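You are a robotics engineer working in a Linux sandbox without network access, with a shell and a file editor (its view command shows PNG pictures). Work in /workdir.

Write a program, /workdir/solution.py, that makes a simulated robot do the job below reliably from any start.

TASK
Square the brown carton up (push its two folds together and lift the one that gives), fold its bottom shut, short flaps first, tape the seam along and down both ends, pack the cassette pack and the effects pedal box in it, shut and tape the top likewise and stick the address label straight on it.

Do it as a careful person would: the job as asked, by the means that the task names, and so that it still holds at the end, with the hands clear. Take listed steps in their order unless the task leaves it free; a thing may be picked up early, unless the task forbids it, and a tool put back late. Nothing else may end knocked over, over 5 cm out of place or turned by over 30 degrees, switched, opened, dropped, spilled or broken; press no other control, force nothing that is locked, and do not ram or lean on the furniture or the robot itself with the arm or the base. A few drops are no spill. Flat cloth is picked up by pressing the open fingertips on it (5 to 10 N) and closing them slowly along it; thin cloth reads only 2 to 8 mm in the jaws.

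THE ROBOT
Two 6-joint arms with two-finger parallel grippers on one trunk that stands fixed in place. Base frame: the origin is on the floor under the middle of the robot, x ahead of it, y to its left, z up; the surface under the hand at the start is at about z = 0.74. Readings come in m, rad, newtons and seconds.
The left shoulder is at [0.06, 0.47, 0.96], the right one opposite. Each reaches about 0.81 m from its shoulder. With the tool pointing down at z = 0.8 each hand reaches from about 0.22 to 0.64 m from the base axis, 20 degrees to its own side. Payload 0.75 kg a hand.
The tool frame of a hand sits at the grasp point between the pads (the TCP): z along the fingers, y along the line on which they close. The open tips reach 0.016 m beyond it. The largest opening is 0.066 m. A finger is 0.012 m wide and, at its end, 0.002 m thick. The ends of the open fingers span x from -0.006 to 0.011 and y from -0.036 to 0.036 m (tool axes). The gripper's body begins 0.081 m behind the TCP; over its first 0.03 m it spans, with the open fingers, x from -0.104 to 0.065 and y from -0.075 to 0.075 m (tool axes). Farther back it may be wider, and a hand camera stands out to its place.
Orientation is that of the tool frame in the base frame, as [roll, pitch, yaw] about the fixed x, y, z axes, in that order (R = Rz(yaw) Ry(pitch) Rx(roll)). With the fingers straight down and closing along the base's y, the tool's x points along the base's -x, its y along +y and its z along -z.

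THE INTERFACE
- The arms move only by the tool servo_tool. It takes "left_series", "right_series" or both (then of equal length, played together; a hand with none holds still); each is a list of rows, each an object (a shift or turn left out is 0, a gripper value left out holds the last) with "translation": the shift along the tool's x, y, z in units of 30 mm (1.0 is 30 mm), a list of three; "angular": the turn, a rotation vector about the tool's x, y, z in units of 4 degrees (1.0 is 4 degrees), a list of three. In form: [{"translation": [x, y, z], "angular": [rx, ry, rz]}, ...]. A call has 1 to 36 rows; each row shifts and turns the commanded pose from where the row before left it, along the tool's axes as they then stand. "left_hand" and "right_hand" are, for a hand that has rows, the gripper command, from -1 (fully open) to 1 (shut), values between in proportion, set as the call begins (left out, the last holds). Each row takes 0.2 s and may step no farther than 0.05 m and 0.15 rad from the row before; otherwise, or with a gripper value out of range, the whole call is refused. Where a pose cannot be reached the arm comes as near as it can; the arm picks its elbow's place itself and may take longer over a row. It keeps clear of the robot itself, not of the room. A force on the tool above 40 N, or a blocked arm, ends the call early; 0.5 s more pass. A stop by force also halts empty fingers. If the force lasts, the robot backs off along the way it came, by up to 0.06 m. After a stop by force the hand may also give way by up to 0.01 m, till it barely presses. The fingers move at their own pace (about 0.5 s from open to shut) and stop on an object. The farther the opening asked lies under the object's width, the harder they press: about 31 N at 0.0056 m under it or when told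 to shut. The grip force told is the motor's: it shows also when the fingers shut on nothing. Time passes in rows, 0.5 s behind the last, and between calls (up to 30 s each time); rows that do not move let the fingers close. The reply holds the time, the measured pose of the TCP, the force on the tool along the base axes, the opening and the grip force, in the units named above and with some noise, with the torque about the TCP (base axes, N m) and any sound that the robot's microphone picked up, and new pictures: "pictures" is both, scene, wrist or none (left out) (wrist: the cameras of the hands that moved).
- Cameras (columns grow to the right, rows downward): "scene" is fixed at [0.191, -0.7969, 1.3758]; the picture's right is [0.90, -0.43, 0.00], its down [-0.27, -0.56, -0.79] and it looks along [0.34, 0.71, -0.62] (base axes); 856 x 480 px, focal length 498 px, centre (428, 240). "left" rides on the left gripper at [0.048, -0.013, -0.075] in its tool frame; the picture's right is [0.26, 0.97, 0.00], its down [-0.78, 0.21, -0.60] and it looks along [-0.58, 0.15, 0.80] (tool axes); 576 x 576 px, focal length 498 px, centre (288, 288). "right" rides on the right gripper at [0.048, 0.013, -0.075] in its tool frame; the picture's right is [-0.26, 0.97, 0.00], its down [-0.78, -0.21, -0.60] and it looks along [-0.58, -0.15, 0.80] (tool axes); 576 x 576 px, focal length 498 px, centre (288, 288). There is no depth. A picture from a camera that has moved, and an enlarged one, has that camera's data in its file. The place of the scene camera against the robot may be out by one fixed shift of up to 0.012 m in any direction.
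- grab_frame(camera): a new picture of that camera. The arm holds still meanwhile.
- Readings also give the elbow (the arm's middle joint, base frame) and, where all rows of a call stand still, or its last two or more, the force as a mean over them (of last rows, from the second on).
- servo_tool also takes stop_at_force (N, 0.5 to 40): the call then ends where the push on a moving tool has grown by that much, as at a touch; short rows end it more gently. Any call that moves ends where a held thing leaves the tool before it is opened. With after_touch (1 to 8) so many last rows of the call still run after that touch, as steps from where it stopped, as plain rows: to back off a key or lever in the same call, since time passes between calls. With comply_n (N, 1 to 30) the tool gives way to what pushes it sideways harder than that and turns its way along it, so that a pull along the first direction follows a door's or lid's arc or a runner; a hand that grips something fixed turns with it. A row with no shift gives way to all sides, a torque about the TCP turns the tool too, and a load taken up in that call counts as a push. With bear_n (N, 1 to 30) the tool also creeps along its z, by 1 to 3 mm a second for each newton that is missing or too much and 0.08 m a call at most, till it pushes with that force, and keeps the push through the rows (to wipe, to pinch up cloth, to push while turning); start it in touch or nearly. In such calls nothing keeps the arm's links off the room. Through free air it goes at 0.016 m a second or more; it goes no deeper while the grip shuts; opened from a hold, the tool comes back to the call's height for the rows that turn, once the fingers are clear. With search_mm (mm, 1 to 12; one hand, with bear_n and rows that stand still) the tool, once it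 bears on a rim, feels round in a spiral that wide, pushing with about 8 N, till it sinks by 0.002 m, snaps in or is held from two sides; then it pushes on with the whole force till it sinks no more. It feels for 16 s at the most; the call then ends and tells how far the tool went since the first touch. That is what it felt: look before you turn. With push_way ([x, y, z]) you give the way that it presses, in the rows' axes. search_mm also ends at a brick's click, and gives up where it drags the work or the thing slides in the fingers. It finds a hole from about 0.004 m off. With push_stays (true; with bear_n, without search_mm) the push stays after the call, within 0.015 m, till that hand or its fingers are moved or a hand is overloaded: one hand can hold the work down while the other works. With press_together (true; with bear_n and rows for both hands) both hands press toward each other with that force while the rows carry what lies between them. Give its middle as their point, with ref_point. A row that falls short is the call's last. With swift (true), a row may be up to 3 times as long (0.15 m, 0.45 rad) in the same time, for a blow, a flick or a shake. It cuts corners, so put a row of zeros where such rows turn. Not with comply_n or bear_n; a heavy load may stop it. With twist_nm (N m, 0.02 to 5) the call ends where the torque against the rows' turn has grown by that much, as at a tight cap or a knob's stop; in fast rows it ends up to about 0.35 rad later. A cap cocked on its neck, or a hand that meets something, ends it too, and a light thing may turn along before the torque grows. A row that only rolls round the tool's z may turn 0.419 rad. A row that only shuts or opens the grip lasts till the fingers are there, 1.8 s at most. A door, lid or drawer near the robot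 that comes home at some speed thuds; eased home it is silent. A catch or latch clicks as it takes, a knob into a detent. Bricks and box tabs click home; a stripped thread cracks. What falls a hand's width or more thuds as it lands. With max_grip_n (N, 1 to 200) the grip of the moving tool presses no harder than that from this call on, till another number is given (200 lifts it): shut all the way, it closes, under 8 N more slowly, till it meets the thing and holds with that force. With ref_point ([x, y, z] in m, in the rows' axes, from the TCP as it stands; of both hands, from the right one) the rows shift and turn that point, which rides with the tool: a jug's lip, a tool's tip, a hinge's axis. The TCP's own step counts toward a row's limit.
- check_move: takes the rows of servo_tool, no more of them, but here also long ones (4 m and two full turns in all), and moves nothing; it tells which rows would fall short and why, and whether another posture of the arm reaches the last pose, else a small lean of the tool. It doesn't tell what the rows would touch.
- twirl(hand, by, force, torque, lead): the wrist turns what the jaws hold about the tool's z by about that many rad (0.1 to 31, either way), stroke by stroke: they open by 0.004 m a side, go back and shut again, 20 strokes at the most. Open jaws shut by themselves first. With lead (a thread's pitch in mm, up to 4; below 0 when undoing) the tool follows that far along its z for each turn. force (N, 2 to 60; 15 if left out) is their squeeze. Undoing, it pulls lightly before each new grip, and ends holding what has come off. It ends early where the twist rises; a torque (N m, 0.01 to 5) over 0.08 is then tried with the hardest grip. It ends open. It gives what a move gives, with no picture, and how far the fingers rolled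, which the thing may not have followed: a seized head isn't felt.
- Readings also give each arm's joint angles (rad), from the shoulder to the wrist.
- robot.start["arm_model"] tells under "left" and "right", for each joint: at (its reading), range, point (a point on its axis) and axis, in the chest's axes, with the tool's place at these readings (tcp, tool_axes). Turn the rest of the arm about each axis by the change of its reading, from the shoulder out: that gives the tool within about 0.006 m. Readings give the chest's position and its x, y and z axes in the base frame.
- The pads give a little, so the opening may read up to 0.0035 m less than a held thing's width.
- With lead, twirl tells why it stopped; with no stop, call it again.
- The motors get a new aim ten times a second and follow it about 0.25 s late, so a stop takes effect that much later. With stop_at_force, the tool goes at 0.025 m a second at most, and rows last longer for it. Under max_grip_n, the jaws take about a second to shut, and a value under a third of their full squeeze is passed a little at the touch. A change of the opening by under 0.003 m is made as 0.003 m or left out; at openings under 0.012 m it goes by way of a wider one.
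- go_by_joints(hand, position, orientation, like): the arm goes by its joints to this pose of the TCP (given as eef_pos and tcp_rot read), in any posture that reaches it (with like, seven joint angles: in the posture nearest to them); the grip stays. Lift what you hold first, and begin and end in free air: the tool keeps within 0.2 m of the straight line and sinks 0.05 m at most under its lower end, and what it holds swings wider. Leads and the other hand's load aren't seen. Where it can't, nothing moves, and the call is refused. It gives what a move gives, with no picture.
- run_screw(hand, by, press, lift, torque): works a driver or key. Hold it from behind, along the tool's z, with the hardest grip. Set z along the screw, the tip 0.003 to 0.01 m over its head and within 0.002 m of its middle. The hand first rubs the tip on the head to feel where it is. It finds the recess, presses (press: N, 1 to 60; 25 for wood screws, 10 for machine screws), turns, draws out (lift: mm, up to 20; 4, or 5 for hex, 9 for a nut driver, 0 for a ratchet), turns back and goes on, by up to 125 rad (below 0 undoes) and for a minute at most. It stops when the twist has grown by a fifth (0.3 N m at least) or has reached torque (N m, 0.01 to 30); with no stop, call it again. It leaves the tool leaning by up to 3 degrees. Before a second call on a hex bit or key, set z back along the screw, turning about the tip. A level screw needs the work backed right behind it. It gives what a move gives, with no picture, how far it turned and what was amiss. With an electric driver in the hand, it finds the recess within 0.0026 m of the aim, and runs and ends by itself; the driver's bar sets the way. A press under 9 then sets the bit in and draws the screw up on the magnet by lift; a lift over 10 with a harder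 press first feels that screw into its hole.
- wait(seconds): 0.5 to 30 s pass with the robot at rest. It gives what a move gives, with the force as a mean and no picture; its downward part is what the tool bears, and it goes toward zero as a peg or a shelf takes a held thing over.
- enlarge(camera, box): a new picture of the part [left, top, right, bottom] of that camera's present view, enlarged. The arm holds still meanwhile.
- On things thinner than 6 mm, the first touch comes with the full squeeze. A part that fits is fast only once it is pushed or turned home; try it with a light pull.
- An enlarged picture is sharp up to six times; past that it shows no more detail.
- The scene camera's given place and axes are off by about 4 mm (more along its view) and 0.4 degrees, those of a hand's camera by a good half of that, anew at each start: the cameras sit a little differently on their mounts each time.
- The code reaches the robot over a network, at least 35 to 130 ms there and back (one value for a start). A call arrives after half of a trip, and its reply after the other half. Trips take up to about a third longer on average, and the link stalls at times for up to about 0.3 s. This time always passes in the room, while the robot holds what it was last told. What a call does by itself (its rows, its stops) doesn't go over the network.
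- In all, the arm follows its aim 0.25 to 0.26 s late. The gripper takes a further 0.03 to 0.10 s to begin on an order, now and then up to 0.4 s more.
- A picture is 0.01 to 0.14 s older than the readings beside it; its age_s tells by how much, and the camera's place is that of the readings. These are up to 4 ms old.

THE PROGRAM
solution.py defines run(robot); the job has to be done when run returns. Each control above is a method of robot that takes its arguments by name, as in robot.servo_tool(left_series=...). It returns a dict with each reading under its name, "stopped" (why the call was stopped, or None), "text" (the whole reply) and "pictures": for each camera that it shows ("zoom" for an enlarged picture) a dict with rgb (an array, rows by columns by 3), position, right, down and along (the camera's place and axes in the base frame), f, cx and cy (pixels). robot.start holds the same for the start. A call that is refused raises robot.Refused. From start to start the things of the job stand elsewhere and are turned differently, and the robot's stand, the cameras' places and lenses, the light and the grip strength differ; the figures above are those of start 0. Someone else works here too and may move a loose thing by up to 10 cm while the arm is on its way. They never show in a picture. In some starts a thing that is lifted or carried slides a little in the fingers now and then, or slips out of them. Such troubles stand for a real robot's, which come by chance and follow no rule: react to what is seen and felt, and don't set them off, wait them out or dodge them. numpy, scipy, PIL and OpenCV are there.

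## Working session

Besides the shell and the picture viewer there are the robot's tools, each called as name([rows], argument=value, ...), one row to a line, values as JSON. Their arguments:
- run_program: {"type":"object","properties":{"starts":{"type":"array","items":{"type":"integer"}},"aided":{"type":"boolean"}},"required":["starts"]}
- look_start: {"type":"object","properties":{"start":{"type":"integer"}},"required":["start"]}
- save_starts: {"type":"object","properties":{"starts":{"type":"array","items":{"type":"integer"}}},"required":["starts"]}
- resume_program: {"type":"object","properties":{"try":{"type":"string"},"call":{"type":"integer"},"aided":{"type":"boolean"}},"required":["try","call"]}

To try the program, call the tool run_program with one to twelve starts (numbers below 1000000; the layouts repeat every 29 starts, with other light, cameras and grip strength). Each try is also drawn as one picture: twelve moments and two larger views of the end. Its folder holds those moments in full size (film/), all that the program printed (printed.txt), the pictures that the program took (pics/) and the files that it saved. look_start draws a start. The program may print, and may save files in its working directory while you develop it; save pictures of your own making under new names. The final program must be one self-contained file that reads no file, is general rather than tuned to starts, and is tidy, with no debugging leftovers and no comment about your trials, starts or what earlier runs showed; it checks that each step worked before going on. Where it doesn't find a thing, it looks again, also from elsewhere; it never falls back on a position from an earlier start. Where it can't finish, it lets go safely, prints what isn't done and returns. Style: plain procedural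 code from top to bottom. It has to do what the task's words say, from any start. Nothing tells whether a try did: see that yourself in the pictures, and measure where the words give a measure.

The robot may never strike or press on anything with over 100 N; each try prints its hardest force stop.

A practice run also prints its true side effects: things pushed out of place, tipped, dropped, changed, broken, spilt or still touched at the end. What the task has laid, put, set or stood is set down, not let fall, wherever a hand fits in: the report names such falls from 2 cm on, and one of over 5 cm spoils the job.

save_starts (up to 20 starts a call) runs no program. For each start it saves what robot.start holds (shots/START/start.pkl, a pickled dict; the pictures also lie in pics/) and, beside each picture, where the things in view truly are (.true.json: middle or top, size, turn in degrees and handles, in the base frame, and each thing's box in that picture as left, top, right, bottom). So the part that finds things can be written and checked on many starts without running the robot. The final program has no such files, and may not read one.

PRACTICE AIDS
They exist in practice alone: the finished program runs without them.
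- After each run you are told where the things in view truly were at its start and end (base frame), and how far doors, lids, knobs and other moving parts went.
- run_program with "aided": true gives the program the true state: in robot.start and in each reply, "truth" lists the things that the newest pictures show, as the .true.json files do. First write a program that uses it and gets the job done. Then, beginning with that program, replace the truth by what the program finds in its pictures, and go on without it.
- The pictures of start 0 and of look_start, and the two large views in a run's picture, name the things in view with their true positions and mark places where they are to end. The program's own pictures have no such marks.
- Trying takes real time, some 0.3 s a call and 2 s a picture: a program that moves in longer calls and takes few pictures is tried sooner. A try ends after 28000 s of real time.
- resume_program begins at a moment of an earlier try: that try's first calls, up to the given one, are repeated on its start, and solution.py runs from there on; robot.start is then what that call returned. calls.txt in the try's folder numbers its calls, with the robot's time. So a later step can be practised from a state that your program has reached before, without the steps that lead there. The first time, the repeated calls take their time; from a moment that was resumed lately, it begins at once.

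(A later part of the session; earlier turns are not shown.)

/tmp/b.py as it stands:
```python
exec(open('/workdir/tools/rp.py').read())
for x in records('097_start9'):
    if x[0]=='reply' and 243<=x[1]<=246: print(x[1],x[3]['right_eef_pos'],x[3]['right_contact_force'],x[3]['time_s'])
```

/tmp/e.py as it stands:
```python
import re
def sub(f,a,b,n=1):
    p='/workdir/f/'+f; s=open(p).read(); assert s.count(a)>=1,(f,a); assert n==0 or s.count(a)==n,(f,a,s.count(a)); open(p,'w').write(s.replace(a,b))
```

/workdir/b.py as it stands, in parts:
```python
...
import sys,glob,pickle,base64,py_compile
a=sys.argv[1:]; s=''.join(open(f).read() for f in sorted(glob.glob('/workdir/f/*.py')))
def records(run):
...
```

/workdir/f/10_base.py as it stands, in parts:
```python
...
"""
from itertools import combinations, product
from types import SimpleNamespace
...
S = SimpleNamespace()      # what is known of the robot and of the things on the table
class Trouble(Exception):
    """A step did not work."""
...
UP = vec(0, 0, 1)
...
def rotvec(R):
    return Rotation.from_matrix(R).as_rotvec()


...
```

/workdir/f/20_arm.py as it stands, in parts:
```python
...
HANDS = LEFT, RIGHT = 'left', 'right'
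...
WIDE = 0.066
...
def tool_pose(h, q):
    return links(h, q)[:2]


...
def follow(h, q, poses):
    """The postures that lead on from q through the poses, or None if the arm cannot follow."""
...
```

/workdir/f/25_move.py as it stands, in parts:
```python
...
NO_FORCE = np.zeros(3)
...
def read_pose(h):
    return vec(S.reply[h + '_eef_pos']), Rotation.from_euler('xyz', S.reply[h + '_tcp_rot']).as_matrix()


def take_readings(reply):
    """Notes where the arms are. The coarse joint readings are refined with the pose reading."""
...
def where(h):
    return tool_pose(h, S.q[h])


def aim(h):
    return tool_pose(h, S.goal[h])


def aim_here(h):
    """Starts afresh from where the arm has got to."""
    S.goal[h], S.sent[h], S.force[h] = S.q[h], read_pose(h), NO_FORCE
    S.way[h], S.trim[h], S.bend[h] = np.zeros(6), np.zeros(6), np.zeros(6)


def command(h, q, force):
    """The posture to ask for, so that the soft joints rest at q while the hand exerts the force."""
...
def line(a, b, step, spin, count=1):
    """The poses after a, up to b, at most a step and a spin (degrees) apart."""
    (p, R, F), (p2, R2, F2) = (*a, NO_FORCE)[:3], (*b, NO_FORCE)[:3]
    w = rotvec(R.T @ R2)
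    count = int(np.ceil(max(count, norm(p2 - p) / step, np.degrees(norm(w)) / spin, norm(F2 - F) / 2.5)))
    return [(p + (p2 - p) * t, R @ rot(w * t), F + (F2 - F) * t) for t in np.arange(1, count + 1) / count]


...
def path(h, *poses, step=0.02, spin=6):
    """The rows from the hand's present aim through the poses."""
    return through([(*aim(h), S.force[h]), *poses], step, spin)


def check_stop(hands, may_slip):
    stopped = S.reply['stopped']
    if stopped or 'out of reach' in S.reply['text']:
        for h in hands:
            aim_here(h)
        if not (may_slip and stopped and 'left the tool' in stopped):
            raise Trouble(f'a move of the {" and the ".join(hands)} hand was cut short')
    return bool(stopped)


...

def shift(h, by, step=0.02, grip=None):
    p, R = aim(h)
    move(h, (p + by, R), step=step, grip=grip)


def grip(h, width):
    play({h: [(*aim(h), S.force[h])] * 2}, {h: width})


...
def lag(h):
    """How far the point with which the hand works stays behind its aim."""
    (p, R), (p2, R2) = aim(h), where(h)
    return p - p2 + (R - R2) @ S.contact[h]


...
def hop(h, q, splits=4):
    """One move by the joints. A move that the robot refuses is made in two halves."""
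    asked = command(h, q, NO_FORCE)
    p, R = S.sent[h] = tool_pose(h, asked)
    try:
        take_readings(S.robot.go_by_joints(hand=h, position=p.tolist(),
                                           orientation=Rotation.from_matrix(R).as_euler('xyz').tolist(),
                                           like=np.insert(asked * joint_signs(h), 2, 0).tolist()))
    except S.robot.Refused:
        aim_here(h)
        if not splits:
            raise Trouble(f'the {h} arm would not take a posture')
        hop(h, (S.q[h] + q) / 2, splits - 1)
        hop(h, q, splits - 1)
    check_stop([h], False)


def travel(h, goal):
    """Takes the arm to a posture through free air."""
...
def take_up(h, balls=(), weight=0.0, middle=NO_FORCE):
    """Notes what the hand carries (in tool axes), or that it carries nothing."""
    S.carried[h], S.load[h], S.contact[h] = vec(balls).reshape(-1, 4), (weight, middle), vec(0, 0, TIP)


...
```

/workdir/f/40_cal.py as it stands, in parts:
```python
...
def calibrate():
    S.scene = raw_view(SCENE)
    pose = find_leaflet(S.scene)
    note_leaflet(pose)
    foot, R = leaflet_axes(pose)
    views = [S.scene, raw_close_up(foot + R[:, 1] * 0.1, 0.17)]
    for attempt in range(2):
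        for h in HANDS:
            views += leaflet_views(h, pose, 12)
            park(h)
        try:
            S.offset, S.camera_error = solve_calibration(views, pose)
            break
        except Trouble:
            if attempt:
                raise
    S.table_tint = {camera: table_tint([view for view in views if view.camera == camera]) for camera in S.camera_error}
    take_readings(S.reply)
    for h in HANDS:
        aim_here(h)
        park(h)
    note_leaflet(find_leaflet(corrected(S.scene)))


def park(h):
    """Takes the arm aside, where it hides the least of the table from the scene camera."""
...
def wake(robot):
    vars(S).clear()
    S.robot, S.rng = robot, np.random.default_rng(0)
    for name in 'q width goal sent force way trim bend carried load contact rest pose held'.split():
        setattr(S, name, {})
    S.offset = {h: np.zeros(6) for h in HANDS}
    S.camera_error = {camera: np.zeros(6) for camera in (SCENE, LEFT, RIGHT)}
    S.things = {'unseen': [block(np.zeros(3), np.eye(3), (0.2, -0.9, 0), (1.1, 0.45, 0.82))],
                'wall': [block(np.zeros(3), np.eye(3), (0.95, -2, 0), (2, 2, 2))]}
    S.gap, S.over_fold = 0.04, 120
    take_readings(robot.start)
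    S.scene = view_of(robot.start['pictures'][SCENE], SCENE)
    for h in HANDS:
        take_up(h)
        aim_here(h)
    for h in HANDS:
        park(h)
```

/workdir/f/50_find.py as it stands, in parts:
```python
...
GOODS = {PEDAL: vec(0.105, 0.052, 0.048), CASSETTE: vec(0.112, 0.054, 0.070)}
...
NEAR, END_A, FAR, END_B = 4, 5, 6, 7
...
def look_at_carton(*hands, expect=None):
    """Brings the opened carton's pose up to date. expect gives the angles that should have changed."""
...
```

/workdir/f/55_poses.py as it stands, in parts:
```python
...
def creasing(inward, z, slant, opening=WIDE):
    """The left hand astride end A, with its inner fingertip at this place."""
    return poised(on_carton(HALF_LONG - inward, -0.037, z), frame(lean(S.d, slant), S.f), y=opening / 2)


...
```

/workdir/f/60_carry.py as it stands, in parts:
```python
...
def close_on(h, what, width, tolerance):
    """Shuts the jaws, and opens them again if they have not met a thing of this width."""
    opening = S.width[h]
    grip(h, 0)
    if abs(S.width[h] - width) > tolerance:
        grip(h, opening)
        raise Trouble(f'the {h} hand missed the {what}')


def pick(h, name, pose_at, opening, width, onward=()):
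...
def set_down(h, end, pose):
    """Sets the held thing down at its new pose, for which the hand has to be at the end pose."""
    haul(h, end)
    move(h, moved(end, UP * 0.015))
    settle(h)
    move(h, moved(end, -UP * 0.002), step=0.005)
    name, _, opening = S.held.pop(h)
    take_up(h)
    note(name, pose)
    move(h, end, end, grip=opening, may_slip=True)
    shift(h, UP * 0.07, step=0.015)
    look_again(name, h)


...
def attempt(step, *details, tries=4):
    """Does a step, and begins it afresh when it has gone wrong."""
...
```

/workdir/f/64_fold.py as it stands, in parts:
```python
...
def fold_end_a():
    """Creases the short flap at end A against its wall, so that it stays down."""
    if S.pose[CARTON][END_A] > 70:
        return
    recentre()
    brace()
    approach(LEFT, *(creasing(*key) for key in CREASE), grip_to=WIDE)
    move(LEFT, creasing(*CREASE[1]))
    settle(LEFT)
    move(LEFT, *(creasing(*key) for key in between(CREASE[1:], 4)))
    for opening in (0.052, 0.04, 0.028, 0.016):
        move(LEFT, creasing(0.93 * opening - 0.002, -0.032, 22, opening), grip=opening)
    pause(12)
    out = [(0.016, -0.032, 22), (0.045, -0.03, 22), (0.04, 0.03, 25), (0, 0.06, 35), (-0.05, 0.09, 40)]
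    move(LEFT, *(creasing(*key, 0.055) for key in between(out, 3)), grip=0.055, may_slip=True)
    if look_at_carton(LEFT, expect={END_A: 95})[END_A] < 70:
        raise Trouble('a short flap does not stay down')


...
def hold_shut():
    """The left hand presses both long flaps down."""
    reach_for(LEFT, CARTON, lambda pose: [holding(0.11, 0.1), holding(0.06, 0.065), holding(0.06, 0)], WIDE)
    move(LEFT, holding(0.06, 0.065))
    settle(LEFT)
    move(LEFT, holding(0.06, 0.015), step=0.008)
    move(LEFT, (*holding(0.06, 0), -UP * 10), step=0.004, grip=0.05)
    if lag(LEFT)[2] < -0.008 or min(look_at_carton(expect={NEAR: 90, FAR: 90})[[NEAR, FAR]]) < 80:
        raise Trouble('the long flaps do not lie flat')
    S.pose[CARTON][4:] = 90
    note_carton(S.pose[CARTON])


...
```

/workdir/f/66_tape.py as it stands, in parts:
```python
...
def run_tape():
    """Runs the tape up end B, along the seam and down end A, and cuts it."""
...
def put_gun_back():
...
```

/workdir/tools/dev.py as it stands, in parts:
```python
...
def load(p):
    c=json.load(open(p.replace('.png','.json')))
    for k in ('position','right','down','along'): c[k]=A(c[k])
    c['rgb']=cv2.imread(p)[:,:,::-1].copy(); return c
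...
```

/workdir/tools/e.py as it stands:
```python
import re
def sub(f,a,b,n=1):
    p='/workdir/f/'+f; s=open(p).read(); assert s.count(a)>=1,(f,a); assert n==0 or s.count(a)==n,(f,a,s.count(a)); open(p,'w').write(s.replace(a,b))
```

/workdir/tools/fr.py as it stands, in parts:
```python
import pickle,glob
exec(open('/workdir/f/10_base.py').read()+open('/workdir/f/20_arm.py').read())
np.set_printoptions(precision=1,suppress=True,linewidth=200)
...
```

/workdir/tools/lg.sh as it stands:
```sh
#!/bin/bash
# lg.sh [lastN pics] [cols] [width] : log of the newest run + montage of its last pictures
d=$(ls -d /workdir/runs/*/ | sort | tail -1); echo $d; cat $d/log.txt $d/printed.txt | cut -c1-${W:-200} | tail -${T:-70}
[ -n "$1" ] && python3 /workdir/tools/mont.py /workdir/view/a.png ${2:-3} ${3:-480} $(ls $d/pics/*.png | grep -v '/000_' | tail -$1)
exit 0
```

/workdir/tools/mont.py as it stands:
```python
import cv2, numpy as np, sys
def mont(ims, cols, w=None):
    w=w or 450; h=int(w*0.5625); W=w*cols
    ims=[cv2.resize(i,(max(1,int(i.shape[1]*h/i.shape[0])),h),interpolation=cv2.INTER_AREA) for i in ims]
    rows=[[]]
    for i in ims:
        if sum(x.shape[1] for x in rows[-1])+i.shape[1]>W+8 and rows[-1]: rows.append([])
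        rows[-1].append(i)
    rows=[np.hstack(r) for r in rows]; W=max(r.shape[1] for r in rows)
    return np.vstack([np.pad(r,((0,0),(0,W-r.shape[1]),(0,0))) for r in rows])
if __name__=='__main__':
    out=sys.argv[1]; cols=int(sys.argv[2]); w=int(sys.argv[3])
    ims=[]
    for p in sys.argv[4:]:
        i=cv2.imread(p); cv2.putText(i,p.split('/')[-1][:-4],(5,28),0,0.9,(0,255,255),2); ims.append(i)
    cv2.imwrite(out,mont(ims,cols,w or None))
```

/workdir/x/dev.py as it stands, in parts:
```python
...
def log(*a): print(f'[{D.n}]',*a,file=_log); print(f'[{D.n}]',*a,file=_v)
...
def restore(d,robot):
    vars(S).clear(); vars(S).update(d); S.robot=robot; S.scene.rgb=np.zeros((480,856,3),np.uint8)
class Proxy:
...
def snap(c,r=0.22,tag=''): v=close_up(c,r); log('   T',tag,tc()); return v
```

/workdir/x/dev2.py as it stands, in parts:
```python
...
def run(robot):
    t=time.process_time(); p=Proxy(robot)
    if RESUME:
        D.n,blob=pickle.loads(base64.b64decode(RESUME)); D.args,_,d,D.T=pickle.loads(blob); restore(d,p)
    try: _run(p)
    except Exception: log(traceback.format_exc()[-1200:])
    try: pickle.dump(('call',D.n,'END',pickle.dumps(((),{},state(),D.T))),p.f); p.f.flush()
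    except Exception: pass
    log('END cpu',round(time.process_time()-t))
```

```bash
cd /workdir; ls exp src; cat exp/f11.py | cut -c1-240 | head -60; grep -n "left the tool\|stopped" src/*.py | cut -c1-260
```

```text
exp:
b1.py
b2.py
b3.py
b4.py
c1.py
c2.py
cal1.py
e1.py
e2.py
e3.py
e4.py
f1.py
f10.py
f11.py
f12.py
f13.py
f14.py
f2.py
f3.py
f4.py
f5.py
f6.py
f7.py
f8.py
f9.py
fl1.py
fl2.py
fl3.py
fl4.py
g1.py
g2.py
id1.py
id2.py
id3.py
k1.py
l1.py
p1.py
r1.py
s1.py
s2.py
s3.py
t1.py
t10.py
t11.py
t12.py
t13.py
t14.py
t2.py
t3.py
t4.py
t5.py
t6.py
t7.py
t8.py
t9.py
u1.py
u2.py
u3.py

src:
base0.py
clamp0.py
clamp1.py
dev1.py
fold0.py
fold1.py
gbj.py
gun0.py
kin.py
log.py
mot0.py
mot1.py
mot2.py
off9.py
tape0.py
def run(robot):
    w=0.066; S.ang=dict(B=0,near=0,far=0)
    jmv('left',*creaser(-0.06,0.1,35,w),grip=opening(w)); mv('left',creaser(-0.02,0.062,35,w)); settle('left')
    go('left',[creaser(*k,w) for k in keys([(-0.02,0.062,35),(0.005,0.062,35),(0.02,0.057,35),(0.042,0.04,25)],4)]); snap(S.c)
    go('left',[creaser(*k,w) for k in keys([(0.042,0.04,25),(0.048,0.0,22)],5)]); snap(S.c)
    go('left',[creaser(*k,w) for k in keys([(0.048,0.0,22),(0.05,-0.03,22)],5)]); snap(S.c)
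    for w in (0.052,0.04,0.028,0.016):
        go('left',[creaser(w*0.93-0.002,-0.032,22,w)],lg=opening(w))
    look(); robot.wait(seconds=12); snap(S.c); pic('left')
    go('left',[creaser(*k,0.055) for k in keys([(0.016,-0.032,22),(0.045,-0.03,22),(0.04,0.03,25),(0.0,0.06,35)],3)],lg=opening(0.055)); look()
src/base0.py:31:        print(tag,h,'p',p,'err',p-pc,np.degrees(vr(R@Rc.T)).round(1),'F',r[h+'_contact_force'],'w',r[h+'_width'],'stop',r['stopped'])
src/fold0.py:33:        if S.r['stopped'] or np.linalg.norm(meas(S.r,h)[0]-S.cmd[h][0])>lim: raise RuntimeError('lag')
src/mot0.py:22:        if S.r['stopped']:
src/mot0.py:23:            print('STOPPED',S.r['stopped'][:90])
src/mot1.py:44:        L=[l for l in S.r['text'].split('\n') if not re.match(r'(left|right)_(eef_pos|tcp_rot|contact_force|torque|width|gripper_force|joint angles|elbow)|chest|time_s|(left|right) joints allow|stopped|stops so far',l)]
src/mot1.py:47:        if S.r['stopped']:
src/mot1.py:48:            print('STOPPED',S.r['stopped'][:90])
```

```bash
cd /workdir; cat > /tmp/p.py <<'E'
exec(open('/workdir/tools/e.py').read())
sub('25_move.py','''    """Starts afresh from where the arm has got to."""
    S.goal[h], S.sent[h], S.force[h] = S.q[h], read_pose(h), NO_FORCE
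    S.way[h], S.trim[h], S.bend[h] = np.zeros(6), np.zeros(6), np.zeros(6)
''','''    """Starts afresh from where the arm has got to, as the robot does after a stop."""
    S.goal[h], S.way[h], S.trim[h], S.bend[h] = S.q[h], np.zeros(6), np.zeros(6), np.zeros(6)
    S.sent[h] = tool_pose(h, command(h, S.q[h], NO_FORCE))
''')
s=open('/workdir/f/25_move.py').read()
a=s.index('def check_stop'); b=s.index('def shift(')
s=s[:a]+'''def check_stop(hands):
    """Tells whether the last call ended early for a harmless reason. Any other reason is trouble."""
    stopped = S.reply['stopped']
    for h in hands if stopped else ():
        aim_here(h)
    for h in HANDS:
        if S.width[h] < 0.5 * S.gripped[h]:
            S.gripped[h] = 0
            raise Trouble(f'something slipped out of the {h} hand')
    if (stopped and 'left the tool' not in stopped) or 'out of reach' in S.reply['text']:
        raise Trouble(f'a move of the {" and the ".join(hands)} hand was cut short')
    return bool(stopped)


def play(paths, grips=None, tries=6):
    """Plays lists of poses, one list a hand, together. grips gives openings to go to."""
    count = max(len(poses) for poses in paths.values())
    paths = {h: poses + poses[-1:] * (count - len(poses)) for h, poses in paths.items()}
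    plans = {h: follow(h, S.goal[h], poses) for h, poses in paths.items()}
    if any(plan is None for plan in plans.values()) or not tries:
        raise Trouble('a pose cannot be reached')
    rows, steps = {h: [] for h in paths}, []
    for k in range(count):
        sent = {h: tool_pose(h, command(h, plans[h][k], (*paths[h][k], NO_FORCE)[2])) for h in paths}
        parts = max(len(line(S.sent[h], sent[h], 0.048, 8.3)) for h in paths)
        steps += [k] * parts
        for h in paths:
            for p2, R2, _ in line(S.sent[h], sent[h], 0.048, 8.3, parts):
                p, R = S.sent[h]
                rows[h].append({'translation': (R.T @ (p2 - p) / 0.03).tolist(),
                                'angular': (np.degrees(rotvec(R.T @ R2)) / 4).tolist()})
                S.sent[h] = p2, R2
    hands = {h + '_hand': float(np.clip(1 - 2 * width / WIDE, -1, 1)) for h, width in (grips or {}).items()}
    S.gripped.update({h: 0 for h in grips or {}})
    for k in range(0, len(steps), 36):
        take_readings(S.robot.servo_tool(**{h + '_series': rows[h][k:k + 36] for h in paths}, **hands))
        if check_stop(list(paths)):
            row = re.search(r'row (\\d+)', S.reply['stopped'])
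            done = steps[min(k + int(row[1]) - 1, len(steps) - 1) if row else k]
            return play({h: path(h, paths[h][done]) + paths[h][done + 1:] for h in paths}, grips, tries - 1)


def move(h, *poses, step=0.02, spin=6, grip=None):
    play({h: path(h, *poses, step=step, spin=spin)}, None if grip is None else {h: grip})


'''+s[b:]
s=s.replace("check_stop([h], False)","check_stop([h])")
open('/workdir/f/25_move.py','w').write(s)
sub('10_base.py','from itertools','import re\nfrom itertools')
import glob
for f in glob.glob('/workdir/f/*.py'):
    s=open(f).read(); open(f,'w').write(s.replace(', may_slip=True',''))
sub('40_cal.py','rest pose held','rest pose held gripped')
sub('40_cal.py','''        take_up(h)
        aim_here(h)
    for h in HANDS:
        park(h)''','''        take_up(h)
        aim_here(h)
    for h in HANDS:
        park(h)''')
sub('25_move.py','''    S.carried[h], S.load[h], S.contact[h] =''','''    S.gripped[h] = S.width[h] if weight else 0
    S.carried[h], S.load[h], S.contact[h] =''')
sub('60_carry.py','''        raise Trouble(f'the {h} hand missed the {what}')
''','''        raise Trouble(f'the {h} hand missed the {what}')
    S.gripped[h] = S.width[h]
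''')
sub('60_carry.py','''        aim_here(h)
        play({h: [aim(h)] * 2})''','''        S.gripped[h] = 0
        play({h: [where(h)] * 2})''')
sub('40_cal.py','''    take_readings(S.reply)
    for h in HANDS:
        aim_here(h)
        park(h)''','''    take_readings(S.reply)
    for h in HANDS:
        travel(h, S.rest[h])''')
E
python3 /tmp/p.py; grep -n "aim_here" f/*.py
sed -i 's/^    vars(S).clear(); vars(S).update(d); S.robot=robot; S.scene.rgb=np.zeros((480,856,3),np.uint8)$/&\n    vars(S).setdefault("gripped",{h:0 for h in HANDS})/' x/dev.py
cat > x/a.py <<'E'
def dev_run(robot):
    attempt(fold_end_a,tries=1)
    for h in (LEFT,):
        shift(h,UP*0.02); log('free',h,lag(h)*1000); shift(h,-UP*0.02); log('free',h,lag(h)*1000)
    attempt(fold_end_b,tries=1)
    attempt(fold_near_flap,tries=1)
    attempt(get_ready_to_tape,tries=1)
    run_tape(); snap(S.c)
    put_gun_back(); park(RIGHT); look_at_carton(expect={NEAR: 90, FAR: 90})
    attempt(turn_over,tries=1)
E
./b.py -r 097_start9 fold_end_a x/a.py
```

```text
f/25_move.py:37:def aim_here(h):
f/25_move.py:79:        aim_here(h)
f/25_move.py:194:        aim_here(h)
f/25_move.py:209:        aim_here(h)
f/40_cal.py:177:        aim_here(h)
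resume at call 226
```

resume_program(try="097_start9", call=226, aided=true)

```text
start 9: the program ran to its end; ended at 542 s after 92 calls; force stops 0; side effects: post carton back bottom is still touched; post carton front bottom is still touched; picture: runs/099_start9/film.png
truly, at the start (base frame, m): brown carton middle [0.49, -0.055, 0.742], turned -90.0 degrees; cassette pack middle [0.548, 0.108, 0.775], turned 164.0 degrees; brown carton inside top [0.445, -0.055, 0.818], turned -90.0 degrees; effects pedal box middle [0.387, 0.18, 0.764], turned -94.0 degrees; address label middle [0.62, 0.24, 0.815], turned -90.0 degrees; brown carton back bottom flap middle [0.401, -0.205, 0.751], turned to 0.0 degrees (shut 90.0, open 0.0); brown carton front bottom flap middle [0.401, -0.055, 0.742], turned to 0.0 degrees (shut 90.0, open 0.0); brown carton back wall middle [0.49, -0.205, 0.751], turned to 178.0 degrees (shut 90.0, open 0.0); brown carton left bottom flap middle [0.405, -0.025, 0.748], turned to 0.0 degrees (shut 90.0, open 0.0); brown carton left wall middle [0.49, -0.025, 0.748], turned to 2.0 degrees (shut 90.0, open 0.0); brown carton back top flap middle [0.579, -0.205, 0.751], turned to 0.0 degrees (shut 90.0, open 0.0); brown carton front top flap middle [0.579, -0.055, 0.742], turned to 0.0 degrees (shut 90.0, open 0.0); brown carton left top flap middle [0.575, -0.025, 0.748], turned to 0.0 degrees (shut 90.0, open 0.0); label feeder middle [0.646, 0.24, 0.777], turned -90.0 degrees; red tape gun middle [0.529, -0.486, 0.769], turned 10.0 degrees
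truly, at the end (base frame, m): brown carton middle [0.507, -0.089, 0.866], turned 130.0 degrees; cassette pack middle [0.501, 0.226, 0.775], turned -97.0 degrees; brown carton inside top [0.448, -0.138, 0.911], turned 130.0 degrees; effects pedal box middle [0.387, 0.18, 0.764], turned -94.0 degrees; address label middle [0.62, 0.24, 0.815], turned -90.0 degrees; brown carton back bottom flap middle [0.416, -0.16, 0.921], turned to 83.7 degrees (shut 90.0, open 0.0); brown carton front bottom flap middle [0.478, -0.113, 0.921], turned to 83.6 degrees (shut 90.0, open 0.0); brown carton right wall middle [0.378, -0.054, 0.866], turned to 88.4 degrees (shut 90.0, open 0.0); brown carton back wall middle [0.386, -0.184, 0.866], turned to 91.6 degrees (shut 90.0, open 0.0); brown carton left bottom flap middle [0.491, -0.188, 0.914], turned to 89.4 degrees (shut 90.0, open 0.0); brown carton left wall middle [0.515, -0.218, 0.866], turned to 88.4 degrees (shut 90.0, open 0.0); brown carton front top flap middle [0.506, -0.089, 0.778], turned to 0.7 degrees (shut 90.0, open 0.0); brown carton left top flap middle [0.515, -0.218, 0.782], turned to 0.0 degrees (shut 90.0, open 0.0); red tape gun middle [0.529, -0.486, 0.769], turned 10.0 degrees; label feeder middle [0.646, 0.24, 0.777], turned -90.0 degrees
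truly, parts that move: brown carton back bottom flap turns from 90 (shut) to 0 (open) degrees: 0 at the start, 0 to 83.7 on the way, 83.7 at the end; brown carton front bottom flap turns from 90 (shut) to 0 (open) degrees: 0 at the start, -0.8 to 83.6 on the way, 83.6 at the end; brown carton back wall turns from 90 (shut) to 0 (open) degrees: 178 at the start, 46.8 to 178 on the way, 91.6 at the end; brown carton left bottom flap turns from 90 (shut) to 0 (open) degrees: 0 at the start, 0 to 102.2 on the way, 89.4 at the end; brown carton left wall turns from 90 (shut) to 0 (open) degrees: 2 at the start, 2 to 133.2 on the way, 88.4 at the end; brown carton back top flap turns from 90 (shut) to 0 (open) degrees: 0 at the start, -0.1 to 1.1 on the way, 1.1 at the end; brown carton front top flap turns from 90 (shut) to 0 (open) degrees: 0 at the start, -1.1 to 2.6 on the way, 0.7 at the end; brown carton left top flap turns from 90 (shut) to 0 (open) degrees: 0 at the start, 0 to 0 on the way, 0 at the end
```

```bash
cd /workdir; tools/lg.sh 6
```

```text
/workdir/runs/099_start9/
[226] > fold_end_a
[226]  > recentre
[226]  > brace
[230]       carton [ 0.453 -0.136] [131.  -2.  -1.   0.   1.   2.] q0.20 err [3. 5.] 1 z0.866 tilt90 lw89 f0 l0 b0 r0
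[243]   !! servo_tool stopped in row 1 (left hand): the held thing left the tool; the commanded pose is now the measured one []
[245]   !! servo_tool stopped in row 1 (left hand): the held thing left the tool; the commanded pose is now the measured one []
[247]   !! servo_tool stopped in row 1 (left hand): the held thing left the tool; the commanded pose is now the measured one []
[252]       carton [ 0.455 -0.133] [131.  -1.   1. 100.  -1.   3.] q0.27 err [3. 3.] -0 z0.868 tilt89 lw89 f0 l0 b0 r102
[253] free left [-0.728  0.533  6.915]
[254] free left [0.857 1.553 1.178]
[254] > fold_end_b
[259]       carton [ 0.455 -0.133] [131.  -1.   2.  97.  -2.   2.] q0.29 err [1. 3.] 1 z0.867 tilt89 lw89 f0 l0 b0 r102
[287]       carton [ 0.453 -0.134] [130.  -2.   2.  99.  46. 108.] q0.31 err [2. 4.] 0 z0.866 tilt90 lw88 f44 l88 b0 r102
[287] > fold_near_flap
[291]       carton [ 0.452 -0.135] [130.  -2.   1.  99.  44. 111.] q0.34 err [0. 3.] 0 z0.866 tilt90 lw88 f44 l88 b0 r102
[304]       carton [ 0.449 -0.135] [130.  -1.  45. 102.  44.  85.] q0.32 err [0. 3.] -0 z0.866 tilt90 lw88 f44 l88 b43 r102
[304] > get_ready_to_tape
[304]  > hold_shut
[310]       carton [ 0.449 -0.134] [130.  -1.  45.  99.  45.  90.] q0.36 err [0. 4.] 0 z0.866 tilt90 lw88 f44 l88 b43 r102
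[318]       carton [ 0.449 -0.135] [130.  -1.  80.  98.  91.  91.] q0.35 err [1. 4.] 0 z0.866 tilt90 lw88 f84 l89 b84 rNone
[318]   TROUBLE the long flaps do not lie flat ['hold_shut:2045']
[318] Traceback (most recent call last):
  File "solution.py", line 2407, in run
    try: _run(p)
         ~~~~^^^
  File "solution.py", line 2395, in dev_run
    attempt(get_ready_to_tape,tries=1)
    ~~~~~~~^^^^^^^^^^^^^^^^^^^^^^^^^^^
  File "solution.py", line 1802, in attempt
    return step(*details)
  File "solution.py", line 2338, in g
    try: r=f(*a,**k)
           ~^^^^^^^^
  File "solution.py", line 2093, in get_ready_to_tape
    hold_shut()
    ~~~~~~~~~^^
  File "solution.py", line 2338, in g
    try: r=f(*a,**k)
           ~^^^^^^^^
  File "solution.py", line 2045, in hold_shut
    raise Trouble('the long flaps do not lie flat')
<run_path>.Trouble: the long flaps do not lie flat

[318] END cpu 24
```

```bash
cd /workdir; awk -F'[][]' '$2>=236' runs/099_start9/verbose.txt | grep "lag" | cut -c1-150; cat exp/f14.py | cut -c1-220 | head -30; cat exp/u3.py | cut -c1-220
```

```text
[236]     approach 502 l [0.394 0.471 1.043] lag [ 2.5 -0.6 -2.2] F [0. 0. 0.] [ 2. -0.  1.] w 66.0
[239]     fold_end_a 1971 l [ 0.318 -0.036  0.97 ] lag [ 1.2 -0.9 -0.8] F [0. 0. 0.] [-4.  6. -0.] w 66.0
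[240]     settle 441 l [ 0.318 -0.037  0.97 ] lag [ 0.7  0.1 -0.9] F [0. 0. 0.] [-3.  6. -1.] w 66.0
[241]     fold_end_a 1973 l [ 0.365 -0.092  0.894] lag [-1.2  3.  -8.6] F [0. 0. 0.] [ 0. -3.  5.] w 66.0
[242]     fold_end_a 1975 l [ 0.365 -0.092  0.892] lag [ 1.   0.1 -5.8] F [0. 0. 0.] [-9. 15.  3.] w 52.9
[244]     play 384 l [ 0.363 -0.088  0.89 ] lag [-0.3  0.2 -1.3] F [0. 0. 0.] [ 2. -4. -1.] w 38.2
[244]     fold_end_a 1975 l [ 0.363 -0.088  0.89 ] lag [-0.3  0.2 -1.3] F [0. 0. 0.] [ 2. -4. -1.] w 38.2
[246]     play 384 l [ 0.359 -0.082  0.887] lag [-0.3 -0.7  3.7] F [0. 0. 0.] [  8. -13.  -0.] w 26.9
[246]     fold_end_a 1975 l [ 0.359 -0.082  0.887] lag [-0.3 -0.7  3.7] F [0. 0. 0.] [  8. -13.  -0.] w 26.9
[248]     play 384 l [ 0.353 -0.075  0.886] lag [ 2.5 -3.9  6.8] F [0. 0. 0.] [ -3.   7. -10.] w 13.9
[248]     fold_end_a 1975 l [ 0.353 -0.075  0.886] lag [ 2.5 -3.9  6.8] F [0. 0. 0.] [ -3.   7. -10.] w 13.9
[250]     fold_end_a 1978 l [ 0.303 -0.019  0.994] lag [-0.8  1.4  3.6] F [0. 0. 0.] [ 3. -7.  1.] w 54.9
[253]     dev_run 2392 l [ 0.303 -0.018  1.011] lag [-0.7  0.5  6.9] F [0. 0. 0.] [-0.  0. -4.] w 54.9
[254]     dev_run 2392 l [ 0.302 -0.019  0.996] lag [0.9 1.6 1.2] F [0. 0. 0.] [ 1. -1.  2.] w 54.9
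[255]     approach 502 l [ 0.301 -0.018  0.993] lag [1.2 1.  4.1] F [0. 0. 0.] [ 2. -0.  2.] w 39.9
[260]     take_flap 1989 l [0.425 0.021 0.983] lag [ 0.4 -1.   0.1] F [0. 0. 0.] [-4.  5.  0.] w 39.9
[261]     settle 441 l [0.426 0.02  0.983] lag [-0.3  0.2  0.2] F [0. 0. 0.] [-3.  5.  0.] w 39.9
[262]     take_flap 1991 l [ 0.453 -0.01   0.976] lag [ 0.3 -1.3  0.7] F [0. 0. 0.] [-4.  6.  1.] w 39.9
[263]     close_on 1677 l [ 0.454 -0.01   0.975] lag [-0.8 -1.4  1.3] F [0. 0. 0.] [-4.  5.  0.] w 2.4
[264]     swing 1996 l [ 0.452 -0.012  0.975] lag [-0.5 -1.   1.4] F [ 0.  0. -6.] [-1.  3.  6.] w 2.4
[265]     unbrace 1959 r [ 0.427 -0.217  0.925] lag [-1.2  0.3 -3. ] F [0. 0. 0.] [ 7.  4. -4.] w 2.6
[266]     unbrace 1960 r [ 0.428 -0.216  0.931] lag [-2.1 -0.9 -8.9] F [0. 0. 0.] [4. 4. 0.] w 32.6
[267]     unbrace 1961 r [ 0.426 -0.218  1.047] lag [ 0.1  0.4 -8.2] F [0. 0. 0.] [ 1.  0. -3.] w 32.6
[268]     approach 502 r [ 0.426 -0.218  1.049] lag [  0.1   0.4 -10.3] F [0. 0. 0.] [ 2.  1. -2.] w 0.0
[272]     fold_end_b 2018 r [ 0.532 -0.249  0.986] lag [ 0.1  1.  -1.2] F [0. 0. 0.] [ 1. -1.  2.] w 0.0
[273]     settle 441 r [ 0.532 -0.249  0.986] lag [ 0.4  0.8 -0.4] F [0. 0. 0.] [ 1. -0.  2.] w 0.0
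[274]     fold_end_b 2020 r [ 0.487 -0.187  0.92 ] lag [ 0.8 -2.5 -7. ] F [0. 0. 0.] [2. 1. 6.] w 0.0
[275]     swing 1996 l [ 0.419 -0.04   0.959] lag [ 1.2 -0.3 -0.2] F [ 0.  0. -6.] [-3.  6.  6.] w 2.4
[276]     fold_end_b 2022 r [ 0.544 -0.263  0.982] lag [ 0.2 -0.   1.1] F [0. 0. 0.] [8. 1. 0.] w 0.0
[277]     fold_end_b 2023 r [ 0.533 -0.326  1.024] lag [-0.3 -0.1 -0.6] F [0. 0. 0.] [-0.  0. -3.] w 0.0
[278]     swing 1996 l [ 0.406 -0.051  0.93 ] lag [ 1.8 -0.4 -0.7] F [ 0.  0. -6.] [-3.  5.  7.] w 2.4
[282]     swing 1996 l [ 0.416 -0.043  0.954] lag [1.9 1.3 2.4] F [ 0.  0. -6.] [ 3. -8.  2.] w 2.4
[283]     leave_flap 2002 l [ 0.417 -0.042  0.955] lag [0.8 0.3 1.4] F [0. 0. 0.] [ 2. -2. -0.] w 2.4
[284]     leave_flap 2003 l [ 0.418 -0.042  0.957] lag [ 0.2  0.1 -0.3] F [0. 0. 0.] [ 1. -2. -3.] w 18.4
[285]     leave_flap 2004 l [0.364 0.009 0.966] lag [-1.1 -1.2 -0.9] F [0. 0. 0.] [ 2. -5. -4.] w 18.4
[288]     approach 502 l [0.361 0.008 0.967] lag [ 1.1 -0.  -2.4] F [0. 0. 0.] [ 1. -4. -2.] w 40.3
[292]     take_flap 1989 l [ 0.306 -0.079  0.981] lag [ 1.3 -1.4  2. ] F [0. 0. 0.] [-2.  6.  0.] w 40.3
[293]     settle 441 l [ 0.307 -0.079  0.981] lag [ 0.4 -0.9  1.8] F [0. 0. 0.] [-2.  6.  1.] w 40.3
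[294]     settle 448 l [ 0.308 -0.081  0.983] lag [-0.7  0.7  0.3] F [0. 0. 0.] [-2.  5.  1.] w 40.3
[295]     take_flap 1991 l [ 0.336 -0.112  0.978] lag [-1.2 -0.2 -1.3] F [0. 0. 0.] [-3.  6.  1.] w 40.3
[296]     close_on 1677 l [ 0.336 -0.113  0.978] lag [-1.4  0.7 -1.8] F [0. 0. 0.] [-3.  6.  1.] w 2.4
[297]     swing 1996 l [ 0.379 -0.076  0.932] lag [-0.5  0.6 -3.4] F [ 0.  0. -6.] [ 1. -2.  7.] w 2.4
[299]     swing 1996 l [ 0.369 -0.084  0.957] lag [-1.4 -0.3 -0.2] F [ 0.  0. -6.] [-0.  2.  3.] w 2.4
[300]     leave_flap 2002 l [ 0.367 -0.086  0.958] lag [ 0.7  1.4 -1.9] F [0. 0. 0.] [ 0. -1. -3.] w 2.4
[301]     leave_flap 2003 l [ 0.367 -0.086  0.96 ] lag [ 0.7  1.5 -3.2] F [0. 0. 0.] [ 1. -1. -3.] w 18.4
[302]     leave_flap 2004 l [ 0.328 -0.023  0.966] lag [-0.7  1.6 -1.1] F [0. 0. 0.] [ 4. -6. -2.] w 18.4
[305]     approach 502 l [ 0.328 -0.022  0.967] lag [-0.5 -0.  -1.8] F [0. 0. 0.] [ 2. -2. -4.] w 66.0
[311]     hold_shut 2040 l [ 0.405 -0.083  0.998] lag [ 0.6 -1.4  2. ] F [0. 0. 0.] [-5.  8. -2.] w 66.0
[312]     settle 441 l [ 0.406 -0.083  0.998] lag [ 0.3 -0.9  1.7] F [0. 0. 0.] [-5.  8. -2.] w 66.0
[313]     settle 448 l [ 0.407 -0.083  1.   ] lag [-1.3 -1.1 -0. ] F [0. 0. 0.] [-4.  7. -2.] w 66.0
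[314]     settle 448 l [ 0.407 -0.084  1.001] lag [-0.8  0.4 -1.5] F [0. 0. 0.] [-5.  7. -1.] w 66.0
[315]     settle 448 l [ 0.405 -0.085  1.   ] lag [ 0.8  1.3 -0.4] F [0. 0. 0.] [-0.  2.  1.] w 66.0
[316]     hold_shut 2042 l [ 0.407 -0.087  0.964] lag [ -0.9   3.4 -14.7] F [0. 0. 0.] [ 0. -2.  6.] w 66.0
[317]     hold_shut 2043 l [ 0.405 -0.084  0.941] lag [ 1.1  0.4 -6.6] F [  0.   0. -10.] [ 2. -3. 11.] w 50.2
def swing(side,b0,b1,drop=0.006):
    P0=S.cmd['left']; n=int(np.ceil(abs(b1-b0)/5))
    go('left',[about(P0,pt(0,side*HW,0.0035-drop),-side*S.d*np.radians((b1-b0)*k/n)) for k in range(1,n+1)])
def take(side):
    jmv('left',*flappinch(S.d,side,-0.05,0.075,80),grip=opening(0.04),flip=1); mv('left',flappinch(S.d,side,-0.012,0.064,80)); settle('left'); print(np.degrees(S.q['left']).round())
    mv('left',flappinch(S.d,side,0.03,0.057,80),step=0.01); mv('left',S.cmd['left'][0],grip=1); sh('left')
def leave(side):
    S.robot.wait(seconds=8); snap(S.c); swing(side,76,48); p,R=S.cmd['left']; mv('left',p+UP*0.005,grip=opening(0.018)); mv('left',p+UP*0.005-R[:,2]*0.07,step=0.012); look()
def run(robot):
    mv('left',creaser(-0.05,0.09,45,0.055)); S.ang=dict(B=0,near=0)
    take(1); S.ang=None
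    p,R=S.cmd['right']; mv('right',(p+UP*0.01-S.f*0.005,rv(np.cross(UP,S.f)*-0.08)@R),step=0.004); mv('right',S.cmd['right'][0],grip=0); mv('right',S.cmd['right'][0]+UP*0.11)
    mv('left',S.cmd['left'][0]-UP*0.006,step=0.004); look(); S.ang=dict(near=0,far=0)
    f=lambda a,z,w=-0.012:poker(unit(-S.d-S.f*np.clip((0.045-a)*7,0,0.6)),a-HL,w,z,50)
    jmv('right',*f(-0.05,0.11),grip=1); mv('right',f(-0.02,0.062)); settle('right')
    go('right',[f(*k) for k in keys([(-0.02,0.062),(0.005,0.062),(0.025,0.057),(0.045,0.038),(0.055,0.01),(0.055,-0.01)],4)]); look(); S.ang=dict(near=0)
    swing(1,0,45)
    go('right',[f(*k) for k in keys([(0.055,-0.01),(0.05,0.005),(0.03,0.02),(-0.005,0.04)],3)]); mv('right',S.cmd['right'][0]+A(0,-0.08,0.03),S.cmd['right'][0]+A(-0.1,-0.15,0.05))
    swing(1,45,76); leave(1); S.ang=dict(far=45)
    take(-1); mv('left',S.cmd['left'][0]-UP*0.006,step=0.004); swing(-1,0,76); leave(-1); S.ang=dict(A=90)
    jmv('left',*holder(0.13,0.0,0.11),grip=-1,flip=0); mv('left',holder(0.06,0.0,0.07)); settle('left')
    go('left',path('left',holder(0.06,0,0.02),step=0.008)); look()
    go('left',path('left',holder(0.06,0,-0.018),step=0.005),lg=opening(0.05)); look()
    u=dirn(10); v=np.cross(UP,u); gc=A(0.529,-0.486,0.769)
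    R=frame(lean(-u,40),u); p=gc-u*0.043-v*0.017; p[2]=0.765; S.ang=None
    jmv('right',p+UP*0.12,R,grip=opening(0.05),flip=0)
    mv('right',p+UP*0.04,step=0.015); settle('right'); mv('right',p,step=0.01); settle('right'); mv('right',p,p,p,grip=1); sh('right')
    Rg=np.column_stack([u,v,UP]); S.g=(R.T@(gc+Rg@ROLLER-p),R.T@Rg)
    mv('right',p+UP*0.1,p+UP*0.2,step=0.01); gunsee(0.2)
    S.armed=1; S.ang=dict(A=90)
def run(robot):
    E=0.1085; r=0.0115; sync('right'); S.load['right']=(2.5,S.g[0]*0.45); S.k=(-0.17,0.11,80,0,0)
    gm((-0.17,0.025,80,0,0),(-0.15,-0.02,110,0,0),(-0.135,-0.05,125,0,0),step=0.01); settle('right'); gunsee(0.2); gs(S.k)
    gm((-E-r,-0.055,125,0,0),left=push('left',-UP*12))
    gm((-E-r,-0.055,125,5.5,0))
    gm((-E-r,-0.03,125,5.5,1))
    gm((-E-r,-0.01,125,5.5,1)); look()
    gm((-E-r,-0.01,125,0,0),(-E-r-0.003,0.01,115,0,0),(-E-0.005,0.022,95,0,0),(-0.098,0.02,80,0,0)); 
    gm((-0.098,r,80,0,0),(-0.098,r,80,0,-7))
    gm((-0.05,r,74,1,-7)); gm((0.01,r,70,1,-7)); look()
    play(left=push('left',0*UP)); mv('left',holder(0.06,0,0.01),holder(0.075,0,0.025),holder(0.12,0.0,0.035),step=0.006); sync('left')
    jmv('left',*side(0.04,0.08,0.08),grip=1); mv('left',side(0.015,0.05,0.042)); settle('left')
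    mv('left',side(0.006,0.05,0.042),step=0.005); play(left=push('left',-UP*22)); sh('left')
    gm((0.06,r,56,1,-9)); gm((0.098,r,45,1,-9))
    gm((0.098,r,45,0,0),(0.105,0.024,42,0,0),(E+0.024,0.02,38,0,0)); gm((E+r+0.012,-0.012,32,0,0)); look()
    gm((E+r,-0.012,32,0,0),(E+r,-0.012,32,-5.5,0))
    gm((E+r,-0.035,28,-5.5,-1)); gm((E+r,-0.055,25,-5.5,-1)); look()
    for el in (35,45,55): gm((E+r,-0.055,el,-4,0))
    gm((E+r,-0.055,55,0,0),(E+r+0.015,-0.06,55,0,0)); gm((E+r+0.025,-0.07,55,0,0)); look()
    play(left=push('left',0*UP)); mv('left',side(0.03,0.06,0.05),side(0.08,0.12,0.1),step=0.01); sync('left')
    mv('left',S.cmd['left'][0]+A(-0.02,0.1,0.05))
    gm((0.16,-0.06,55,0,0),(0.16,0.1,55,0,0),step=0.02); gunsee(0.2)
    u=dirn(10); v=np.cross(UP,u); gc=A(0.529,-0.486,0.769); Rg=np.column_stack([u,v,UP])
    R=Rg@S.g[1].T; p=gc+Rg@ROLLER-R@S.g[0]
    mv('right',gpose(pt(-0.05,0,0.15),S.d,70))
    jmv('right',p+UP*0.2,R,flip=0); S.ang=None; mv('right',p+UP*0.03,step=0.015); settle('right'); mv('right',p+UP*0.001,step=0.005); sh('right')
    S.load['right']=(0,np.zeros(3))
    mv('right',S.cmd['right'][0],grip=opening(0.05)); mv('right',S.cmd['right'][0]+UP*0.15,step=0.015); S.armed=0; snap(gc,0.2,('red tape gun',))
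    P=S.c+S.d*0.11-UP*0.03; L=lookpose('left',P+S.d*0.16+UP*0.1,P,0.83); jmv('left',L[0]+UP*0.05,L[1],grip=-1); pic('left')
    P=A(0.59,0.24,0.815); L=lookpose('left',P+A(-0.16,0.0,0.06),P,0.80); jmv('left',L[0]+UP*0.05,L[1],grip=-1); mv('left',L[0]); pic('left'); zoom(P,0.08)
    L=lookpose('left',P+A(-0.03,0.16,0.04),P,0.80); mv('left',S.cmd['left'][0]+UP*0.1); jmv('left',L[0]+UP*0.1,L[1],grip=-1); mv('left',L[0]); r=pic('left'); print([t for t in r['truth'] if 'label' in t['name']])
```

View /workdir/view/a.png

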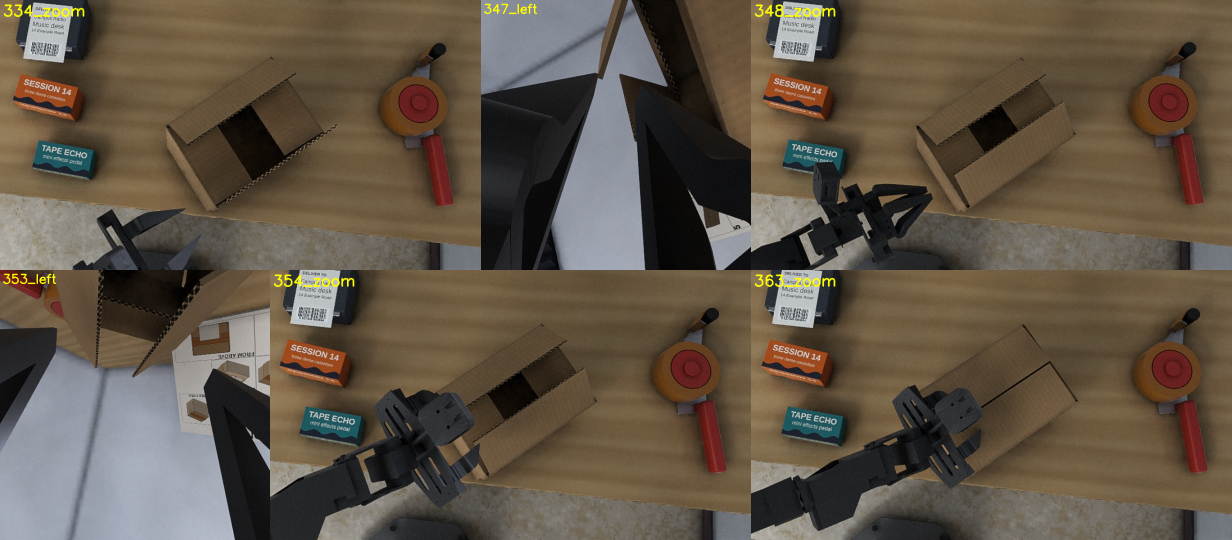

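```bash
cd /workdir; cat > /tmp/p.py <<'E'
exec(open('/workdir/tools/e.py').read())
sub('25_move.py','''def check_stop(hands):
    """Tells whether the last call ended early for a harmless reason. Any other reason is trouble."""
    stopped = S.reply['stopped']
    for h in hands if stopped else ():
        aim_here(h)
    for h in HANDS:
        if S.width[h] < 0.5 * S.gripped[h]:
            S.gripped[h] = 0
            raise Trouble(f'something slipped out of the {h} hand')
    if (stopped and 'left the tool' not in stopped) or 'out of reach' in S.reply['text']:
        raise Trouble(f'a move of the {" and the ".join(hands)} hand was cut short')
    return bool(stopped)
''','''def check_stop():
    """Tells whether the last call ended early for a harmless reason. Any other reason is trouble."""
    stopped = S.reply['stopped']
    for h in HANDS if stopped else ():
        aim_here(h)
    for h in HANDS:
        if S.width[h] < 0.5 * S.gripped[h]:
            S.gripped[h] = 0
            raise Trouble(f'something slipped out of the {h} hand')
    if (stopped and 'left the tool' not in stopped) or 'out of reach' in S.reply['text']:
        raise Trouble('a move was cut short')
    return bool(stopped)
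''')
sub('25_move.py','''    rows, steps = {h: [] for h in paths}, []
''','''    rows, steps = {h: [] for h in paths}, []
    resting = {h: [(*aim(h), S.force[h])] * count for h in HANDS}
''')
sub('25_move.py','''        if check_stop(list(paths)):
''','''        if check_stop():
''')
sub('25_move.py','''            return play({h: path(h, paths[h][done]) + paths[h][done + 1:] for h in paths}, grips, tries - 1)
''','''            return play({h: poses[done:done + 1] + poses[done:] for h, poses in (resting | paths).items()}, grips, tries - 1)
''')
sub('25_move.py',"check_stop([h])","check_stop()")
sub('64_fold.py','''        move(LEFT, creasing(0.93 * opening - 0.002, -0.032, 22, opening), grip=opening)
''','''        grip(LEFT, opening)
        move(LEFT, creasing(0.93 * opening - 0.002, -0.032, 22, opening))
''')
sub('64_fold.py','''-UP * 10), step=0.004, grip=0.05)
    if lag(LEFT)[2] < -0.008 or min(look_at_carton(expect={NEAR: 90, FAR: 90})[[NEAR, FAR]]) < 80:''','''-UP * 15), step=0.004, grip=0.05)
    if lag(LEFT)[2] < -0.012 or min(look_at_carton(expect={NEAR: 88, FAR: 88})[[NEAR, FAR]]) < 72:''')
E
python3 /tmp/p.py
cat > x/a.py <<'E'
def dev_run(robot):
    attempt(fold_end_a,tries=1)
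    attempt(fold_end_b,tries=1)
    attempt(fold_near_flap,tries=1)
    attempt(get_ready_to_tape,tries=1)
    run_tape(); snap(S.c)
    put_gun_back(); park(RIGHT); look_at_carton(expect={NEAR: 90, FAR: 90})
    attempt(turn_over,tries=1)
    for name in GOODS: attempt(pack,name,tries=1)
E
sed -i 's/except Exception: log(traceback.format_exc()\[-1200:\])/except Trouble as e: log("GAVE UP",e)\n    except Exception: log(traceback.format_exc()[-700:])/' x/dev2.py
./b.py -r 097_start9 fold_end_a x/a.py
(timeout 1500 python3 tools/w2.py > /tmp/w2.txt 2>&1 &)
```

```text
resume at call 226
```

resume_program(try="097_start9", call=226, aided=true)

```text
start 9: the program ran to its end; ended at 821 s after 257 calls; force stops 0; side effects: none; picture: runs/100_start9/film.png
truly, at the start (base frame, m): brown carton middle [0.49, -0.055, 0.742], turned -90.0 degrees; cassette pack middle [0.548, 0.108, 0.775], turned 164.0 degrees; brown carton inside top [0.445, -0.055, 0.818], turned -90.0 degrees; effects pedal box middle [0.387, 0.18, 0.764], turned -94.0 degrees; address label middle [0.62, 0.24, 0.815], turned -90.0 degrees; brown carton back bottom flap middle [0.401, -0.205, 0.751], turned to 0.0 degrees (shut 90.0, open 0.0); brown carton front bottom flap middle [0.401, -0.055, 0.742], turned to 0.0 degrees (shut 90.0, open 0.0); brown carton back wall middle [0.49, -0.205, 0.751], turned to 178.0 degrees (shut 90.0, open 0.0); brown carton left bottom flap middle [0.405, -0.025, 0.748], turned to 0.0 degrees (shut 90.0, open 0.0); brown carton left wall middle [0.49, -0.025, 0.748], turned to 2.0 degrees (shut 90.0, open 0.0); brown carton back top flap middle [0.579, -0.205, 0.751], turned to 0.0 degrees (shut 90.0, open 0.0); brown carton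 front top flap middle [0.579, -0.055, 0.742], turned to 0.0 degrees (shut 90.0, open 0.0); brown carton left top flap middle [0.575, -0.025, 0.748], turned to 0.0 degrees (shut 90.0, open 0.0); label feeder middle [0.646, 0.24, 0.777], turned -90.0 degrees; red tape gun middle [0.529, -0.486, 0.769], turned 10.0 degrees
truly, at the end (base frame, m): brown carton middle [0.384, -0.19, 0.792], turned 128.0 degrees; cassette pack middle [0.501, 0.226, 0.775], turned -97.0 degrees; brown carton inside top [0.445, -0.144, 0.748], turned 128.0 degrees; effects pedal box middle [0.357, 0.06, 0.764], turned 75.0 degrees; address label middle [0.62, 0.24, 0.815], turned -90.0 degrees; red tape gun middle [0.528, -0.488, 0.769], turned 10.0 degrees; brown carton left top flap middle [0.509, -0.226, 0.877], turned to 0.0 degrees (shut 90.0, open 0.0); brown carton front top flap middle [0.385, -0.19, 0.881], turned to 0.4 degrees (shut 90.0, open 0.0); label feeder middle [0.646, 0.24, 0.777], turned -90.0 degrees; brown carton left wall middle [0.509, -0.226, 0.792], turned to 87.7 degrees (shut 90.0, open 0.0)
truly, parts that move: brown carton back bottom flap turns from 90 (shut) to 0 (open) degrees: 0 at the start, 0 to 90.4 on the way, 90.3 at the end; brown carton front bottom flap turns from 90 (shut) to 0 (open) degrees: 0 at the start, -0.7 to 90.3 on the way, 90.3 at the end; brown carton back wall turns from 90 (shut) to 0 (open) degrees: 178 at the start, 91.1 to 178 on the way, 92.3 at the end; brown carton left bottom flap turns from 90 (shut) to 0 (open) degrees: 0 at the start, 0 to 104.2 on the way, 90 at the end; brown carton left wall turns from 90 (shut) to 0 (open) degrees: 2 at the start, 2 to 88.9 on the way, 87.7 at the end; brown carton back top flap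 turns from 90 (shut) to 0 (open) degrees: 0 at the start, 0 to 1.2 on the way, 0.8 at the end; brown carton front top flap turns from 90 (shut) to 0 (open) degrees: 0 at the start, -0.3 to 2.7 on the way, 0.4 at the end; brown carton left top flap turns from 90 (shut) to 0 (open) degrees: 0 at the start, 0 to 0 on the way, 0 at the end
```

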